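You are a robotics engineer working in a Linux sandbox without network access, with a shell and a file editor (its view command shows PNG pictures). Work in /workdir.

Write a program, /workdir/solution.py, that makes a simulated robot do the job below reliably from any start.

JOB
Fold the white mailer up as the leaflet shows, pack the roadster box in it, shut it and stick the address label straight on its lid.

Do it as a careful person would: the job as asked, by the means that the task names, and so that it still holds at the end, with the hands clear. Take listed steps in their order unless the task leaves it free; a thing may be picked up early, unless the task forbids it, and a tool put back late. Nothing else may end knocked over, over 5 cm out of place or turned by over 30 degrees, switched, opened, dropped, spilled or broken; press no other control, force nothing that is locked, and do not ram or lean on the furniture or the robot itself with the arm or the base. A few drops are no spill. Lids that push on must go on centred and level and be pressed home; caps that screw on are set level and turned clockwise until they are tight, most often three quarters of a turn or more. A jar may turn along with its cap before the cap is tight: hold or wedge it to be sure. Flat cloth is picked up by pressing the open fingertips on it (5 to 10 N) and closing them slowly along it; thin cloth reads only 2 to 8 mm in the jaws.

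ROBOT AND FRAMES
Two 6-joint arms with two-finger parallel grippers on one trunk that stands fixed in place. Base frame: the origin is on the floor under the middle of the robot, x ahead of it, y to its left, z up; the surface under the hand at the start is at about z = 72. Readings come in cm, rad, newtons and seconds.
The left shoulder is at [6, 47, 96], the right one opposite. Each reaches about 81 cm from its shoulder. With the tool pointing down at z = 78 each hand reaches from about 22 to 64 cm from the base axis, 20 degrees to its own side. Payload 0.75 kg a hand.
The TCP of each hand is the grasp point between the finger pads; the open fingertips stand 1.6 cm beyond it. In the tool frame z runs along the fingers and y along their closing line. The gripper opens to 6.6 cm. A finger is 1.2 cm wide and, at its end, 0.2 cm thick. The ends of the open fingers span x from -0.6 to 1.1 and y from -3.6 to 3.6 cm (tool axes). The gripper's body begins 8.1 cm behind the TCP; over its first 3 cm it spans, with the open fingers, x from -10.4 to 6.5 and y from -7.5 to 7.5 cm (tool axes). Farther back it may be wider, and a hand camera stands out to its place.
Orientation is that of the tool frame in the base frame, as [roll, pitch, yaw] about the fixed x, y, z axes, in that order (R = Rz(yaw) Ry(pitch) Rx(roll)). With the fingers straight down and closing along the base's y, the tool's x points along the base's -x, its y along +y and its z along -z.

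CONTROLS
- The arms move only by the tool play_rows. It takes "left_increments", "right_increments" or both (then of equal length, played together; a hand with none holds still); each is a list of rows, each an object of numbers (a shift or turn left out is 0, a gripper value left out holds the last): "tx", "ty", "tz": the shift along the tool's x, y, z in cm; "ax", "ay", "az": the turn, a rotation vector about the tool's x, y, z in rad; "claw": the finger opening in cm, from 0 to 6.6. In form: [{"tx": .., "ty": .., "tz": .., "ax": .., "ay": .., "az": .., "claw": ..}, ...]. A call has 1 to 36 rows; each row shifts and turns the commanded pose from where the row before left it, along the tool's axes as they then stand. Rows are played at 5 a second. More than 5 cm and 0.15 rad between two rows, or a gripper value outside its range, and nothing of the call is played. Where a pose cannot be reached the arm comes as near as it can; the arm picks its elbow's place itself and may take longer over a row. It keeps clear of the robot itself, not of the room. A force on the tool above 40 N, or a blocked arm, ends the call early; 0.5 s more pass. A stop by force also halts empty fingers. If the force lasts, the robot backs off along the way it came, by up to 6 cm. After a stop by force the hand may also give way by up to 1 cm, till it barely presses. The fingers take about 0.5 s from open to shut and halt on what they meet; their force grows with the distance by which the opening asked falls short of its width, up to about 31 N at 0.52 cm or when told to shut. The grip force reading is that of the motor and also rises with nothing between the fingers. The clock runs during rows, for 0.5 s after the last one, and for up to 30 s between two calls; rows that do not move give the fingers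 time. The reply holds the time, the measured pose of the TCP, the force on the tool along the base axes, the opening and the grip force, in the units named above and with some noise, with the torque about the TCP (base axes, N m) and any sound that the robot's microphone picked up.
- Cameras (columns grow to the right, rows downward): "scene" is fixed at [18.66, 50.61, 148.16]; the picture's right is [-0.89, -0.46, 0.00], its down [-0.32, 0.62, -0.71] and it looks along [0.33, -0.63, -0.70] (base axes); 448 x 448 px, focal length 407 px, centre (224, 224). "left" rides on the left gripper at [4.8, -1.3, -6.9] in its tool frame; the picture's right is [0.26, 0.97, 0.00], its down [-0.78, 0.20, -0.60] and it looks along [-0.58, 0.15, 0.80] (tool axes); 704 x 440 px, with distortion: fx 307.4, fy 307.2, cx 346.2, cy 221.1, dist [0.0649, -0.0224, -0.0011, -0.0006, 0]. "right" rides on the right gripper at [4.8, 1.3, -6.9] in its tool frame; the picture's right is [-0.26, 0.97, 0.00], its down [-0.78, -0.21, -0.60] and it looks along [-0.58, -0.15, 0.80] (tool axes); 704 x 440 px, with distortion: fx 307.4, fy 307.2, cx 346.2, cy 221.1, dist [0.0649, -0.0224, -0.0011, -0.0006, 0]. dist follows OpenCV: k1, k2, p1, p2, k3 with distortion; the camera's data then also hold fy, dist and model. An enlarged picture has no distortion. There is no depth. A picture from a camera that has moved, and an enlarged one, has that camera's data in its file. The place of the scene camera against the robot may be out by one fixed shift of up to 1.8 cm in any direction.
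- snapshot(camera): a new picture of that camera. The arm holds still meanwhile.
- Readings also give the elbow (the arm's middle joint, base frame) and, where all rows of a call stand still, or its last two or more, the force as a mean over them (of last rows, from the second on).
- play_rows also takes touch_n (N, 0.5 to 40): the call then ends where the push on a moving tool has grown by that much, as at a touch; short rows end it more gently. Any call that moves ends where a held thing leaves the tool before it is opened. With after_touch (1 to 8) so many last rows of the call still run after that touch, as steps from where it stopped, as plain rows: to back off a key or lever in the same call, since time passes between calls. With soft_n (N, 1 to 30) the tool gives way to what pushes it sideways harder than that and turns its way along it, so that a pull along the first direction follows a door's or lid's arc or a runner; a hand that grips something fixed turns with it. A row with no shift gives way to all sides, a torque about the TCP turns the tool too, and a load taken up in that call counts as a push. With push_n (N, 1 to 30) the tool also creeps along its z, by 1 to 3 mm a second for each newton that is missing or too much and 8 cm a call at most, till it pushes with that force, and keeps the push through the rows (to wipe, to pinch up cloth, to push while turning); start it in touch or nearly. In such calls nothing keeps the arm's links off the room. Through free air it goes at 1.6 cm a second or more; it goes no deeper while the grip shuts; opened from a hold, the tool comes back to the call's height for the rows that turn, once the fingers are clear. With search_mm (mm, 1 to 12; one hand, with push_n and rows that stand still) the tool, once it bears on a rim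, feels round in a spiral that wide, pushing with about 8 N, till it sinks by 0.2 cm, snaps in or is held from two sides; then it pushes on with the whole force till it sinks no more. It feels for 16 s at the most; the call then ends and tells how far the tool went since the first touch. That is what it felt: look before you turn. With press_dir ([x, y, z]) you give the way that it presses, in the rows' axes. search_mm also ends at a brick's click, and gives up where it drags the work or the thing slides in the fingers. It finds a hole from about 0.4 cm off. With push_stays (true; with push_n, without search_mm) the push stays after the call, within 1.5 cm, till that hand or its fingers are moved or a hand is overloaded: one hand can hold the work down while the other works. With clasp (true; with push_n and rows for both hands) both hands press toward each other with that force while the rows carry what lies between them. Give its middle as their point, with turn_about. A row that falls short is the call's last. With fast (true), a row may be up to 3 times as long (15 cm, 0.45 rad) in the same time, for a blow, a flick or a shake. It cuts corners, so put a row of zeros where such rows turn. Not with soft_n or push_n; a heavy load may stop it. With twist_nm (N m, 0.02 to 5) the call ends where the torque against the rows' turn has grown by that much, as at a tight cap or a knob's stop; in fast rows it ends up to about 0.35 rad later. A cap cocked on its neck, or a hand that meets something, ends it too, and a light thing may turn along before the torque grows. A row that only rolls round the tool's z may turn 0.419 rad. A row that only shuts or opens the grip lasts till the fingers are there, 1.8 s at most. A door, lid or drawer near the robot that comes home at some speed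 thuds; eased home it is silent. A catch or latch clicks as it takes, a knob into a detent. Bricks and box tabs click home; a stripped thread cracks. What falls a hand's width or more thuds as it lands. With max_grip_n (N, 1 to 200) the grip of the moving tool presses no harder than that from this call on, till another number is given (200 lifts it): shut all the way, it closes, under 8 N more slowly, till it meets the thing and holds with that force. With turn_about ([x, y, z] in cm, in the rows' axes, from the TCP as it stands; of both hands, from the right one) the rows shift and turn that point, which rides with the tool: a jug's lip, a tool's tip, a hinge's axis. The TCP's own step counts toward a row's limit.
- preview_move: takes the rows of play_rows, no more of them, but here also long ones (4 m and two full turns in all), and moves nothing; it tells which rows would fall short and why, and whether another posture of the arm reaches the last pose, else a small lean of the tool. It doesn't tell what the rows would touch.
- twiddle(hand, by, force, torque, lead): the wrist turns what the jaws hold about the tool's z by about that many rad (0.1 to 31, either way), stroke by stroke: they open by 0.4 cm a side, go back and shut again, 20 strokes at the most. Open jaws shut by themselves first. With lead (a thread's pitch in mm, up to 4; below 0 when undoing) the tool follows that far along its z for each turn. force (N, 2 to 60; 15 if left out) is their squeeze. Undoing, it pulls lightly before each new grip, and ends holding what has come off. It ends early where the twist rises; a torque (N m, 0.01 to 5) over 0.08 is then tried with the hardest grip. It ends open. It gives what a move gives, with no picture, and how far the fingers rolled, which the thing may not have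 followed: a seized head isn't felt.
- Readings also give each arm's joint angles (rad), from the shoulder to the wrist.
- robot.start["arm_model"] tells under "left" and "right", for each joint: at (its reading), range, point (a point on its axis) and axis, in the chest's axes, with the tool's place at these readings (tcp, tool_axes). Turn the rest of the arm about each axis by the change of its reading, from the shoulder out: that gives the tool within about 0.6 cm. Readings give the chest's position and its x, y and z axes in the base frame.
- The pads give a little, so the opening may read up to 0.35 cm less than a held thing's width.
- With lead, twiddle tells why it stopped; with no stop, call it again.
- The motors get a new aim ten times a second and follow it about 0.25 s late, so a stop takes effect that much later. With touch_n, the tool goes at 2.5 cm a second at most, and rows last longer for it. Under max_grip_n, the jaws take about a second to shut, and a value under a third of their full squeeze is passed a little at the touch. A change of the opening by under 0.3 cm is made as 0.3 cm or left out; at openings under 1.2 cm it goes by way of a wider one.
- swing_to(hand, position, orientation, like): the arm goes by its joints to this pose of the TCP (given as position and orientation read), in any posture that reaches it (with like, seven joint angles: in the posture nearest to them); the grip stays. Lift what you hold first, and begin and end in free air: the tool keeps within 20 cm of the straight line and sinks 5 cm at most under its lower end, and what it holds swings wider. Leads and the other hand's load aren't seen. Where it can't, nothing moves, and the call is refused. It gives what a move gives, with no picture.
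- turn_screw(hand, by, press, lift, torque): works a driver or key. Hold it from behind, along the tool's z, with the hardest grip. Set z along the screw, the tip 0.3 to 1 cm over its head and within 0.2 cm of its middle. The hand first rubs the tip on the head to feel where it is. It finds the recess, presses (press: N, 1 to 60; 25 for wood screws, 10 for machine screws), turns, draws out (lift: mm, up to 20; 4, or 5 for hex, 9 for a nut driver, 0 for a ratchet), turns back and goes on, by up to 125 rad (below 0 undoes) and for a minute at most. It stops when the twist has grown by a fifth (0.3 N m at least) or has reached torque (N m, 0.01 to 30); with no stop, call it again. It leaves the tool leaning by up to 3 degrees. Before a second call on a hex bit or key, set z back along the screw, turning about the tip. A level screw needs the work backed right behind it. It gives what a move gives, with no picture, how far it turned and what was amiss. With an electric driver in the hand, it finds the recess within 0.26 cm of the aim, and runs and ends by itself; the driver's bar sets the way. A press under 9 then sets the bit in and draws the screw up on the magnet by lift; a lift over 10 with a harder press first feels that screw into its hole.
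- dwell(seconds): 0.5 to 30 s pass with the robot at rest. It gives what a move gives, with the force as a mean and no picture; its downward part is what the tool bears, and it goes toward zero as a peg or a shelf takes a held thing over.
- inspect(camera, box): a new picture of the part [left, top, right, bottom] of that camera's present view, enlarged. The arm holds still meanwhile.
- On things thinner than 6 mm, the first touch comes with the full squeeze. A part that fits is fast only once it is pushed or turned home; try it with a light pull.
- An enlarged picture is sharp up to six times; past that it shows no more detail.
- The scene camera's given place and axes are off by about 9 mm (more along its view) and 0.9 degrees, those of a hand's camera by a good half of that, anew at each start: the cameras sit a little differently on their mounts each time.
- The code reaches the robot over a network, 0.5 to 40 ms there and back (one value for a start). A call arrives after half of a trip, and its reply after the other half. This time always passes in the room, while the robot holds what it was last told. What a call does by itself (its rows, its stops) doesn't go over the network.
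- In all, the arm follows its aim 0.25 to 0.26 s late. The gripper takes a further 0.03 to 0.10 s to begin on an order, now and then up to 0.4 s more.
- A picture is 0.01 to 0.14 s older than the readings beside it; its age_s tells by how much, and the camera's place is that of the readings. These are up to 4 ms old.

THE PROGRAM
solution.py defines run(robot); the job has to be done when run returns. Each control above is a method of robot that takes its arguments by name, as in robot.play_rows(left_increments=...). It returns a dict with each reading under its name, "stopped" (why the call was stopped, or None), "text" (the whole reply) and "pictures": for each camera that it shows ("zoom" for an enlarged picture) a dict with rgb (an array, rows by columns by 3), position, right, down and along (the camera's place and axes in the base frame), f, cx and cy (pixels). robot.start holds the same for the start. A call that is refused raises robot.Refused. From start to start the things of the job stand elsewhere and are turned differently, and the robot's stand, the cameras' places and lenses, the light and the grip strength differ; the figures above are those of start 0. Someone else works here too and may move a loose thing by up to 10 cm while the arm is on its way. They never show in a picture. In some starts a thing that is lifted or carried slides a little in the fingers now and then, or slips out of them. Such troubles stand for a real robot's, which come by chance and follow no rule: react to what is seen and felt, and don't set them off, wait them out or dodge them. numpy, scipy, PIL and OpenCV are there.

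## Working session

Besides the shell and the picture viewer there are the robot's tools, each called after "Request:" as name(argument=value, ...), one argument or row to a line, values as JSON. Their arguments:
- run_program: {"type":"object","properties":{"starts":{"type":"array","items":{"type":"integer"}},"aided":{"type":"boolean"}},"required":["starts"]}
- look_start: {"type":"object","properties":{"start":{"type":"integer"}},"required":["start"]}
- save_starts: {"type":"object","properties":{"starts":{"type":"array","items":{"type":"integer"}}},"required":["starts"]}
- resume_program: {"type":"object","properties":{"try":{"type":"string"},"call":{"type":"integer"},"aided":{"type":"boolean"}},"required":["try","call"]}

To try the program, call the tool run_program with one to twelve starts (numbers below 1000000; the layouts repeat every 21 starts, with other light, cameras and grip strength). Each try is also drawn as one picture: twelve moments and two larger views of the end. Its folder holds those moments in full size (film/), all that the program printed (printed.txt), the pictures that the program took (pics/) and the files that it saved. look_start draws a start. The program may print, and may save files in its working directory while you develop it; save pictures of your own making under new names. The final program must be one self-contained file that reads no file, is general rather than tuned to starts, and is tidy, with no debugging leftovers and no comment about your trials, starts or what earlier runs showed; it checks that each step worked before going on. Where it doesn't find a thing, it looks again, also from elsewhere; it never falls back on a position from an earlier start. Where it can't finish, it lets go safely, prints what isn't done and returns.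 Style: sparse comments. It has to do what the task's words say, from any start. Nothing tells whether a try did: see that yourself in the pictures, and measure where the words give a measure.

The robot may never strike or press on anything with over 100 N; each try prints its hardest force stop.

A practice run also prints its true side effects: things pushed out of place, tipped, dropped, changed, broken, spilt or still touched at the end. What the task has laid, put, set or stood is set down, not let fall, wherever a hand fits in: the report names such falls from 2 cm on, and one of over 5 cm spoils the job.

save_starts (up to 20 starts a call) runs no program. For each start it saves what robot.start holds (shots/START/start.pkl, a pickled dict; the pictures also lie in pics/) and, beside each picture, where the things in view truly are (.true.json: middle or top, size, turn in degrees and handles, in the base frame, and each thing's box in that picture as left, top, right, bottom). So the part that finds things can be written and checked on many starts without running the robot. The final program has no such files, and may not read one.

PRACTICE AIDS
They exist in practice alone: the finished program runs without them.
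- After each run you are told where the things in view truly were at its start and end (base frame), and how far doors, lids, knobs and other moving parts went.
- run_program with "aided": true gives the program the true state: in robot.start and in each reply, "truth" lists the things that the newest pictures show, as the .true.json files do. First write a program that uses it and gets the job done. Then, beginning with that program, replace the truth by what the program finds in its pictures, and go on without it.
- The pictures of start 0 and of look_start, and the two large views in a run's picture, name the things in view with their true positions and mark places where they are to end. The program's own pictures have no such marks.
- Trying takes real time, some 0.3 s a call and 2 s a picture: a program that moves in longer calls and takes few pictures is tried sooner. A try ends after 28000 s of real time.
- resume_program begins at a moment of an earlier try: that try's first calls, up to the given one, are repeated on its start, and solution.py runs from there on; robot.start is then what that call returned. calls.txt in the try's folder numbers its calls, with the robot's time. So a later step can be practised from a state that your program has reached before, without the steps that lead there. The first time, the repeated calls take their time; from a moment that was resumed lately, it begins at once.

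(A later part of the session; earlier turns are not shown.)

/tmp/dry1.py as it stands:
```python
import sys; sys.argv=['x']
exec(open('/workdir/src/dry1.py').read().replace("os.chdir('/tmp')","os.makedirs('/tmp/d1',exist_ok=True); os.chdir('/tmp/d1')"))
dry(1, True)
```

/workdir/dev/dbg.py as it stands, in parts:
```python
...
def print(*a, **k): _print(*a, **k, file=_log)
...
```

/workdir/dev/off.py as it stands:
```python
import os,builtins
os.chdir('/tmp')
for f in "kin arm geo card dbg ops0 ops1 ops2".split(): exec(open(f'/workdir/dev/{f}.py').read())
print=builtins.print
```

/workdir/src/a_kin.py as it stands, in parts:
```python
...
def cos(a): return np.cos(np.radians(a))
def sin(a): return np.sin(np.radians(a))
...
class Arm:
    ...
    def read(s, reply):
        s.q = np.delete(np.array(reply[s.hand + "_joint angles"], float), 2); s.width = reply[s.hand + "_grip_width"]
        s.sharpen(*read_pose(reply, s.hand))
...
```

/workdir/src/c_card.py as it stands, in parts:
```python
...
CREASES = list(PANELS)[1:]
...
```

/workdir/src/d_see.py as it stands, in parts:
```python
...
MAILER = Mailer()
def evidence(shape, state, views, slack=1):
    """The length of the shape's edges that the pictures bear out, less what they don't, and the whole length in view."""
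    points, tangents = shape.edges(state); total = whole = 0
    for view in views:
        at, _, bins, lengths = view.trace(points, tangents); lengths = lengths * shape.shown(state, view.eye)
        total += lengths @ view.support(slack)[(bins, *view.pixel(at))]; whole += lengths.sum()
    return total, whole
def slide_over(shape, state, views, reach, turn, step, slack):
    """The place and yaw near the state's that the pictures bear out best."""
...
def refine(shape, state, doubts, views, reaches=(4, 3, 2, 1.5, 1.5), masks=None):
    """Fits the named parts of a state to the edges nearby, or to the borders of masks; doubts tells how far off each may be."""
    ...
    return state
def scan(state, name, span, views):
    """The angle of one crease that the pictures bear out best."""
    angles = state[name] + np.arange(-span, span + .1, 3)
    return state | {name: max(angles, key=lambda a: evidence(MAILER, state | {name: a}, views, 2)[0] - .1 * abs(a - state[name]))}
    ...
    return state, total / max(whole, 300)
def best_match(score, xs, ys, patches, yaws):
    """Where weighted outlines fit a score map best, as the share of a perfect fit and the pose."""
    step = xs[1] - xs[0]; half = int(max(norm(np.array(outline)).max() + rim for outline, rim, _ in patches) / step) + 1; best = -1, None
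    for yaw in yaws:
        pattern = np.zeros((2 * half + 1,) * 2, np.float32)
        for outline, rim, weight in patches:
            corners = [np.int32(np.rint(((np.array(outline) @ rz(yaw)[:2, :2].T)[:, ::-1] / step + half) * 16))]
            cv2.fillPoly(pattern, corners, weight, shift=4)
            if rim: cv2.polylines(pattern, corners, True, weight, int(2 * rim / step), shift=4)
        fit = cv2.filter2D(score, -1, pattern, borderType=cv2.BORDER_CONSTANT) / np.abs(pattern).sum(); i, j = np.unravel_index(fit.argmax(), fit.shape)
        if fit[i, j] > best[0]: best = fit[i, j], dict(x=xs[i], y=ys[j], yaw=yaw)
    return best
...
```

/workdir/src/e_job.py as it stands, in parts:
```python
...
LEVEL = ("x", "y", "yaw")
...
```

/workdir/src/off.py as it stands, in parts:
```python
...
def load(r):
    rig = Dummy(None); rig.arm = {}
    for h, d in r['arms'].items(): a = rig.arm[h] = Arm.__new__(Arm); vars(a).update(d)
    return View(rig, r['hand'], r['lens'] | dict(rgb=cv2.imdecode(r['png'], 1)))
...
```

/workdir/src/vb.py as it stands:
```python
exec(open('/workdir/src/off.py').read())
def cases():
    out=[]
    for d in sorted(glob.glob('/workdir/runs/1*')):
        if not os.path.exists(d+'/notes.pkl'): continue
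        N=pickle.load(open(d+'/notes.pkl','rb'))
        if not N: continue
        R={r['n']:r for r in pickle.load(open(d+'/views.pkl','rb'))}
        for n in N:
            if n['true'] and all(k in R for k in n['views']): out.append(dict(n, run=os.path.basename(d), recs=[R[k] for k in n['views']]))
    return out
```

```bash
cd /workdir/src; python3 - <<'P'
t=open('d_see.py').read()
a=t.index("def scan("); b=t.index("def best_match(")
t=t[:a]+'''RESTS = dict(front=(0, 96), back=(0, 96), lid=(-27, 93), flap=(-6, 96), ear=(-27, 96), wing=(-6, 108), outer=(0, 90), top=(0, 96), inner=(0, 99))
def scan(state, name, views):
    """The angle of one crease that the pictures bear out best."""
    least, most = RESTS[name.split()[-1]]
    return state | {name: max(np.arange(least, most + 1, 3.), key=lambda a: evidence(MAILER, state | {name: a}, views, 2)[0] - min(10, .4 * abs(a - state[name])))}
def fit_mailer(state, views, unsure, reach):
    """The state that the pictures show, and the share of its edges that they bear out; unsure names the creases that may stand anyhow."""
    doubts = dict(x=.5, y=.5, yaw=2) | dict.fromkeys(CREASES, 2)
    if reach > 4: state = slide_over(MAILER, state, views, reach, 40, 1, 7)
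    for _ in range(3):
        before = state; state = slide_over(MAILER, state, views, min(reach, 2.4), 3 * min(reach, 2.4), .3, 2)
        state = refine(MAILER, state, dict(x=.3, y=.3, yaw=1), views, (3, 2))
        for name in unsure: state = scan(state, name, views)
        if all(abs(state[name] - before[name]) < 10 for name in unsure): break
    state = refine(MAILER, state, doubts | dict.fromkeys(unsure, 4), views); total, whole = evidence(MAILER, state, views)
    return state, total / max(whole, 300)
'''+t[b:]
open('d_see.py','w').write(t)
P
cat > vb2.py <<'P'
exec(open('/workdir/src/vb.py').read())
C=cases(); t0=time.time(); rng=np.random.default_rng(0); part=int(sys.argv[1]); mode=sys.argv[2]; sh=[]
for c in C[part::2]:
    vs=[load(r) for r in c['recs']]; T=c['true']; S=dict(c['state']); un=list(c['doubts']); reach=c['reach']
    if c['stage']=='shut' and un==['lid']: un=['lid','flap']
    if mode=='far': a=rng.uniform(0,360); S['x']+=9*cos(a); S['y']+=9*sin(a); S['yaw']+=rng.uniform(-25,25); reach=12
    out,share=fit_mailer(S,vs,un,reach); sh.append(share)
    bad={k:f"{T[k]:.1f}{out[k]-T[k]:+.1f}" for k in list(LEVEL)+un if abs(out[k]-T[k])>(.35 if k in 'xy' else 1.6 if k=='yaw' else 5)}
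    if bad or share<.28: print(c['run'],c['stage'],c['views'],f"{share:.2f}",bad)
print('done',time.time()-t0,np.percentile(sh,[0,10,50]))
P
for m in near far; do (OMP_NUM_THREADS=1 python3 vb2.py 0 $m > /tmp/v0.txt & OMP_NUM_THREADS=1 python3 vb2.py 1 $m > /tmp/v1.txt; wait); echo $m; cat /tmp/v0.txt /tmp/v1.txt | sed "s/'//g"; done
```

```text
near
106_start3 right_side [308, 311] -0.05 {x: 36.4-1.7, y: 0.5+5.6, yaw: -89.0+2.5, front: 69.8+17.7, back: 74.3+10.9, lid: -17.6+51.6}
107_start5 left_side [284, 288] 0.27 {}
107_start5 pack [387, 390] -0.01 {y: -5.6+5.0, back: 71.6+21.4, lid: -17.9+41.5}
117_start5 shut [493, 496] 0.17 {x: 27.9+2.3, lid: -19.4+13.8, flap: 59.1-15.3, right wing: 21.0+17.9}
118_start5 right_wing [485, 489] 0.33 {x: 32.6+0.5}
121_start2 front_wall [142, 144] 0.54 {left front ear: 2.8-8.3}
done 126.67201113700867 [-0.05  0.3   0.43]
107_start5 right_side [312, 316] -0.02 {x: 36.5-1.4, y: 0.6+4.9, yaw: -90.0+2.9, front: 71.9+13.9, back: 74.3-33.6, right back ear: -1.2-10.8, right front ear: -20.3+7.9}
107_start5 left_wing [408, 410] -0.05 {x: 38.7+2.7, y: -18.9+17.3, yaw: -78.0-15.8, back: 68.1-23.0, flap: -0.0-6.2}
117_start5 right_wing [458, 461] 0.13 {x: 31.6+2.5, lid: -19.5+15.6, flap: 11.3-8.5, left wing: 28.6+8.1}
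118_start5 shut [514, 517] 0.17 {x: 29.1+2.3, lid: -17.2+11.6, flap: 58.5-10.6, right wing: 15.8+37.7}
121_start9 shut [582, 584] 0.28 {flap: 45.1+35.2}
121_start9 label_lid [645, 647] -0.02 {y: -5.0+1.6}
done 127.25985813140869 [-0.05  0.27  0.42]
far
107_start5 front_wall [136, 138] 0.55 {left front ear: 2.9-6.5}
107_start5 left_side [284, 288] 0.27 {}
117_start5 shut [493, 496] 0.11 {x: 27.9+2.5, lid: -19.4+14.0, flap: 59.1-8.1, right wing: 21.0+26.6}
118_start5 right_wing [485, 489] 0.33 {x: 32.6+0.5}
121_start2 front_wall [142, 144] 0.54 {left front ear: 2.8-8.3}
done 153.3990159034729 [0.11 0.33 0.43]
106_start3 front_wall [132, 134] 0.47 {left front ear: 3.6-7.5}
107_start5 right_side [312, 316] 0.23 {x: 36.5+0.8, front: 71.9-14.8, back: 74.3+9.7, lid: -17.4-6.7, right back ear: -1.2+8.7}
107_start5 left_wing [408, 410] 0.09 {x: 38.7+0.8, yaw: -78.0+3.3}
117_start5 right_wing [458, 461] 0.42 {left wing: 28.6-15.7}
118_start5 shut [514, 517] 0.17 {x: 29.1+2.4, lid: -17.2+12.0, flap: 58.5-10.9, right wing: 15.8+19.9}
121_start9 shut [582, 584] 0.28 {flap: 45.1+34.0}
done 152.86814284324646 [0.09 0.3  0.42]
```

```bash
cd /workdir/runs; cut -c1-200 121_start7/log.txt; grep -n -B2 -A3 "left the tool" 121_start7/calls.txt | cut -c1-200 | head; tail -5 121_start7/calls.txt | cut -c1-200; cd ../src; cat dry.py | cut -c1-220; cat dry1.py | cut -c1-220; python3 -c "
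import pickle
L=pickle.load(open('/workdir/dev/lay.pkl','rb'))
for k,T in (L.items() if isinstance(L,dict) else enumerate(L)):
    T={t['name']:t for t in T} if isinstance(T,list) else T
    print(k,*[f\"{n[:5]} {T[n]['centre'][0]:.0f},{T[n]['centre'][1]:.0f},{T[n]['yaw']:.0f}\" for n in ('white mailer','roadster box','address label') if n in T],sep=' | ')
"
```

```text
== survey @0 sim 0 real 0 cpu 1
  calibrate [1.1 0.7 0.6 1.  0.5 0.6] off [0.63 0.55] yaw 1.0 0.4s
== clear_box @16 sim 27 real 28 cpu 6
  [23] take_box: x=35.9 y=-4.8 yaw=-106
  ! 24 stopped in row 10 (left hand): the held thing left the tool
STOPPED move:201 < move:1039 < move:625 < clear_box:726 < <lambda>:1077 Trouble('stopped in row 10 (left hand): the held thing left the tool; the commanded pose is now the measured one')
     l tip [28.81  9.53  2.88] err [1.9  9.45 1.18] w 0.0
     r tip [33.3  -0.15 22.56] err [ 0.15 -0.01 -0.05] w 6.6
  [25] stop: 
23 35.2 s inspect
24 38.1 s play_rows
25 38.1 s inspect
26 38.1 s snapshot
27 38.3 s snapshot
"""Dry run: ideal arms, flat-shaded pictures, no physics. exec after off.py"""
from scipy.spatial import cKDTree
LAY = pickle.load(open('/workdir/dev/lay.pkl', 'rb'))
class Fake:
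    class Refused(Exception): pass
    def __init__(s, n):
        s.start = pickle.load(open(f'/workdir/shots/{n}/start.pkl', 'rb')); s.L = LAY[n]; s.model = {h: Arm(h, s.start) for h in SIDE}
        s.q = {h: a.q.copy() for h, a in s.model.items()}; s.cmd = {h: forward(h, s.q[h]) for h in SIDE}; s.w = dict.fromkeys(SIDE, 6.6); s.t = 0; s.calls = 0; s.pics = 0; s.stats = {}; s.job = None; s.pinch = .25
        m = s.L['white mailer']; s.state = FLAT | dict(x=m['centre'][0], y=m['centre'][1], yaw=m['yaw'])
        b = s.L['roadster box']; s.box = dict(x=b['centre'][0], y=b['centre'][1], yaw=b['yaw']); b = s.L['address label']; s.label = dict(x=b['centre'][0], y=b['centre'][1], yaw=b['yaw']); s.tag = ''
    def note(s, k, v):
        if v < s.stats.get(k, (99,))[0]: s.stats[k] = round(float(v), 1), s.tag
    def check(s, h):
        a = s.job.arm[h]; parts = a.parts(s.q[h], s.w[h]); P = np.vstack(parts); B = np.vstack(parts[2:]); o = OTHER[h]; k = h[0] + ':'
        s.note(k + 'stand', np.maximum(P[:, 0] - 18, P[:, 2] - 83.5)[np.abs(P[:, 1]) < 40].min(initial=99)); s.note(k + 'bodyz', B[:, 2].min() - 72); s.note(k + 'lim', leeway(s.q[h]) * 10)
        s.note('arms', cKDTree(np.vstack(s.job.arm[o].parts(s.q[o], s.w[o]))).query(P[::2])[0].min())
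        L = (P - [s.label['x'], s.label['y'], 72]) @ rz(s.label['yaw']); s.note(k + 'feeder', norm(np.maximum(np.abs(L - [0, 4.3 + (s.tag in ('peel',)) * 1, 3.75]) - [6, 5.9, 3.75], 0)).min())
        L = (B - [s.box['x'], s.box['y'], 72]) @ rz(s.box['yaw']); s.note(k + 'box', norm(np.maximum(np.abs(L - [0, 0, 1.7]) - [5, 2.2, 1.7], 0)).min())
        s.note(k + 'leaflet', np.maximum(np.where(P[:, 1] > 0, 62.5, 60) + (P[:, 2] - 72) * .6 - P[:, 0], P[:, 2] - 99).min())
        E = MAILER.edges(s.job.state)[0][::3]; s.note(k + 'card', cKDTree(E).query(B[::2])[0].min())
        if s.swinging: s.note(k + 'swingcard', cKDTree(E).query(P[::2])[0].min())
    def reply(s, **more):
        s.calls += 1; r = dict(t=s.t, stopped=None, text="click")
        for h in SIDE:
            q = s.q[h]; p, R = forward(h, q); r |= {h + '_position': p, h + '_orientation': Rotation.from_matrix(R).as_euler('xyz'), h + '_joint angles': np.insert(q, 2, 0), h + '_grip_width': max(s.w[h], s.pinch), h + '
        return r | more
    def play_rows(s, left_increments=(), right_increments=(), **o):
        rows = dict(left=left_increments, right=right_increments); n = max(map(len, rows.values())); assert 0 < n <= 36; s.swinging = False
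        if 'touch_n' in o: n = n // 3
        for i in range(n):
            for h in SIDE:
                if not rows[h]: continue
                r = rows[h][i]; p, R = s.cmd[h]; d = np.array([r.get(k, 0) for k in ('tx', 'ty', 'tz')]); a = np.array([r.get(k, 0) for k in ('ax', 'ay', 'az')])
                assert norm(d) <= 5 and norm(a) <= .15 and 0 <= r.get('claw', 0) <= 6.6; json.dumps(r)
                s.cmd[h] = p + R @ d, R @ rot(a); s.w[h] = r.get('claw', s.w[h]); q = inverse(h, *s.cmd[h], s.q[h]); assert q is not None
                arm = s.job.arm[h]; q = q + arm.lag(q, np.zeros(6)) / 2 + arm.lag(q, np.ones(6)) / 2
                s.note(h[0] + ':jump', 10 - 10 * np.abs(q - s.q[h]).max()); s.q[h] = q; s.check(h)
        s.t += n / 5 + .5
        return s.reply(stopped='touch, as was asked' if 'touch_n' in o else None)
    def swing_to(s, hand, position, orientation, like):
        s.cmd[hand] = np.array(position), Rotation.from_euler('xyz', orientation).as_matrix(); q1 = np.delete(like, 2); q0 = s.q[hand]; arm = s.job.arm[hand]; q1 = q1 + arm.lag(q1, q1 - q0)
        s.swinging = np.abs(q1 - q0).max() > .1
        for k in np.linspace(0, 1, 2 + int(np.abs(q1 - q0).max() / .12)): s.q[hand] = q0 + (q1 - q0) * k; s.check(hand)
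        s.t += 1 + np.abs(q1 - q0).max(); return s.reply()
    def dwell(s, seconds): s.t += seconds; return s.reply()
    def snapshot(s, camera):
        s.pics += 1; lens = dict(s.start['pictures'][camera]); v = View.__new__(View); v.lens = lens; v.eye, v.axes = s.model[camera].camera(s.q[camera]); faces = []
        for name, (R, t) in MAILER.frames(s.state).items():
            P = outline_bits(PANELS[name][3])[0] + CARD * UP; P = np.c_[PANELS[name][3], np.full(len(PANELS[name][3]), CARD)]; P = np.vstack([np.linspace(a, b, 6) for a, b in zip(P, np.roll(P, -1, 0))])
            faces.append((P @ R.T + t, np.array([215, 215, 210]) * (.65 + .35 * abs(R[:, 2] @ unit([.2, .4, 1])))))
        def cuboid(pose, c, half, col):
            for k in range(3):
                for sg in (-1, 1):
                    P = np.roll([[sg, -1, -1], [sg, -1, 1], [sg, 1, 1], [sg, 1, -1]], k, 1) * half + c; faces.append((P @ rz(pose['yaw']).T + [pose['x'], pose['y'], 72], np.array(col) * (1 - .15 * (2 - k))))
        cuboid(s.box, [0, 0, 1.7], [5, 2.2, 1.7], [220, 180, 20]); cuboid(s.label, [0, 4.3, 3.7], [6, 5.9, 3.7], [45, 45, 55]); faces.sort(key=lambda f: -norm(f[0].mean(0) - v.eye)); cuboid(s.label, [0, 0, 7.5], [3, 4, 0
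        im = np.zeros((440, 704, 3), np.uint8) + np.uint8([190, 160, 115])
        for P, col in faces:
            if ((P - v.eye) @ v.axes[:, 2]).min() > 1: cv2.fillPoly(im, [np.int32(v.project(P) * 16)], tuple(map(float, col)), cv2.LINE_AA, 4)
        s.calls += 1; return dict(text="click", stopped=None, pictures={camera: lens | dict(rgb=im, position=v.eye, **dict(zip(('right', 'down', 'along'), v.axes.T)))})
    def inspect(s, camera, box): return dict(text="click", stopped=None, pictures=dict(zoom=dict(rgb=np.zeros((50, 50, 3), np.uint8))))
    def report(s, name):
        lim = dict(stand=1, bodyz=1, lim=1, arms=2.5, feeder=2, box=2, leaflet=2, card=1.2, swingcard=2.5, jump=6)
        print(f'{name}: calls {s.calls} pics {s.pics} t {s.t:.0f}', {k: v for k, v in s.stats.items() if v[0] < lim[k.split(':')[-1]]}); s.stats = {}
exec(open('/workdir/src/off.py').read()); exec(open('/workdir/src/dry.py').read())
os.chdir('/tmp')
def dry(n, quiet=False, only=None, state=None):
    G={}; exec(open('/workdir/solution.py').read(),G); G['STIFFNESS']=1e6; G['SHOTS']=0; G['Arm'].lag=lambda s,q,run: np.zeros(6); G['CHEAT']=0
    f=Fake(n); J=G['Job']; i0=J.__init__
    def init(s,r):
        i0(s,r); f.job=s
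        if state: s.rig.home(*SIDE); s.state.update(state); f.state.update(state); s.box=f.box=dict(G['SHELF']); s.rig.height=21*(state.get('lid',0)<80 and state.get('back',0)>30); f.stats={}
    J.__init__=init
    def wrapm(name, before=None, after=None):
        g=getattr(J,name)
        def h(s,*a,**k):
            old=f.tag; f.tag=name
            if before: before(s,*a)
            out=g(s,*a,**k); f.tag=old
            if after: after(s,*a)
            return out
        h.__name__=name; setattr(J,name,h)
    for n_ in 'pry_ear lever_wall hold_back hold_side fold_ear sweep roll hold_flap fold_wing see_box see_label hold_base gauge'.split(): wrapm(n_)
    wrapm('drag', None, lambda s,*a: f.state.update(s.state))
    wrapm('look', lambda s,*a: f.state.update(s.state))
    wrapm('take_box', lambda s,*a: setattr(f,'pinch',4.2), lambda s,*a: setattr(f,'pinch',.25))
    if os.environ.get('FAST'): G['fit_mailer']=lambda state,*a: (state,1)
    def staged(step):
        def g(s):
            f.tag=step.__name__; step(s); f.report(step.__name__)
            if step.__name__=='clear_box': f.box=dict(s.box)
        g.__name__=step.__name__; return g
    G['STEPS']=[(a,staged(b)) for a,b in G['STEPS'] if not only or b.__name__ in only]
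    G['run'](f); t=open('log.txt').read(); print(t if not quiet else [l for l in t.split('\n') if 'STOPPED' in l] or '')
TRAY=dict(front=90,back=88,lid=-6,**{f'{h} {k}':90 for h in SIDE for k in ('front ear','back ear','outer','top','inner')})

def part(n, only, **state): dry(n, True, only, dict(x=34.5, y=-1.5, yaw=-90) | state)
if __name__=='__main__':
    for n in sys.argv[1:]: dry(int(n), os.environ.get('FAST')) if n.isdigit() else eval(n)
0 | white 38,-5,-73 | roads 53,22,136 | addre 51,-34,-127
1 | white 33,-14,-121 | roads 53,20,170 | addre 55,-40,-72
2 | white 27,-7,-90 | roads 45,11,-39 | addre 41,-35,-98
3 | white 37,-6,-107 | roads 53,20,-110 | addre 51,-36,-67
4 | white 37,-18,-36 | roads 49,22,88 | addre 41,-39,-119
5 | white 32,-2,-83 | roads 57,15,-73 | addre 49,-33,-107
6 | white 32,-4,-51 | roads 53,19,128 | addre 41,-41,-95
7 | white 35,-5,-106 | roads 43,21,-155 | addre 40,-35,-83
8 | white 38,-2,-85 | roads 54,32,41 | addre 53,-35,-79
9 | white 33,-8,-98 | roads 52,10,-60 | addre 45,-40,-57
10 | white 42,-16,-102 | roads 49,16,-46 | addre 54,-44,-69
11 | white 27,-10,-89 | roads 53,8,157 | addre 46,-38,-91
12 | white 32,-14,-61 | roads 47,11,-115 | addre 43,-48,-92
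13 | white 31,-16,-109 | roads 45,10,-139 | addre 44,-47,-79
14 | white 37,-9,-65 | roads 55,24,81 | addre 59,-35,-58
15 | white 42,-11,-124 | roads 56,18,58 | addre 56,-44,-83
16 | white 31,-12,-121 | roads 48,22,-100 | addre 55,-41,-107
17 | white 37,-10,-119 | roads 51,19,-19 | addre 47,-38,-56
18 | white 33,-3,-75 | roads 57,20,-138 | addre 53,-31,-125
19 | white 28,-6,-103 | roads 50,19,73 | addre 43,-34,-84
```

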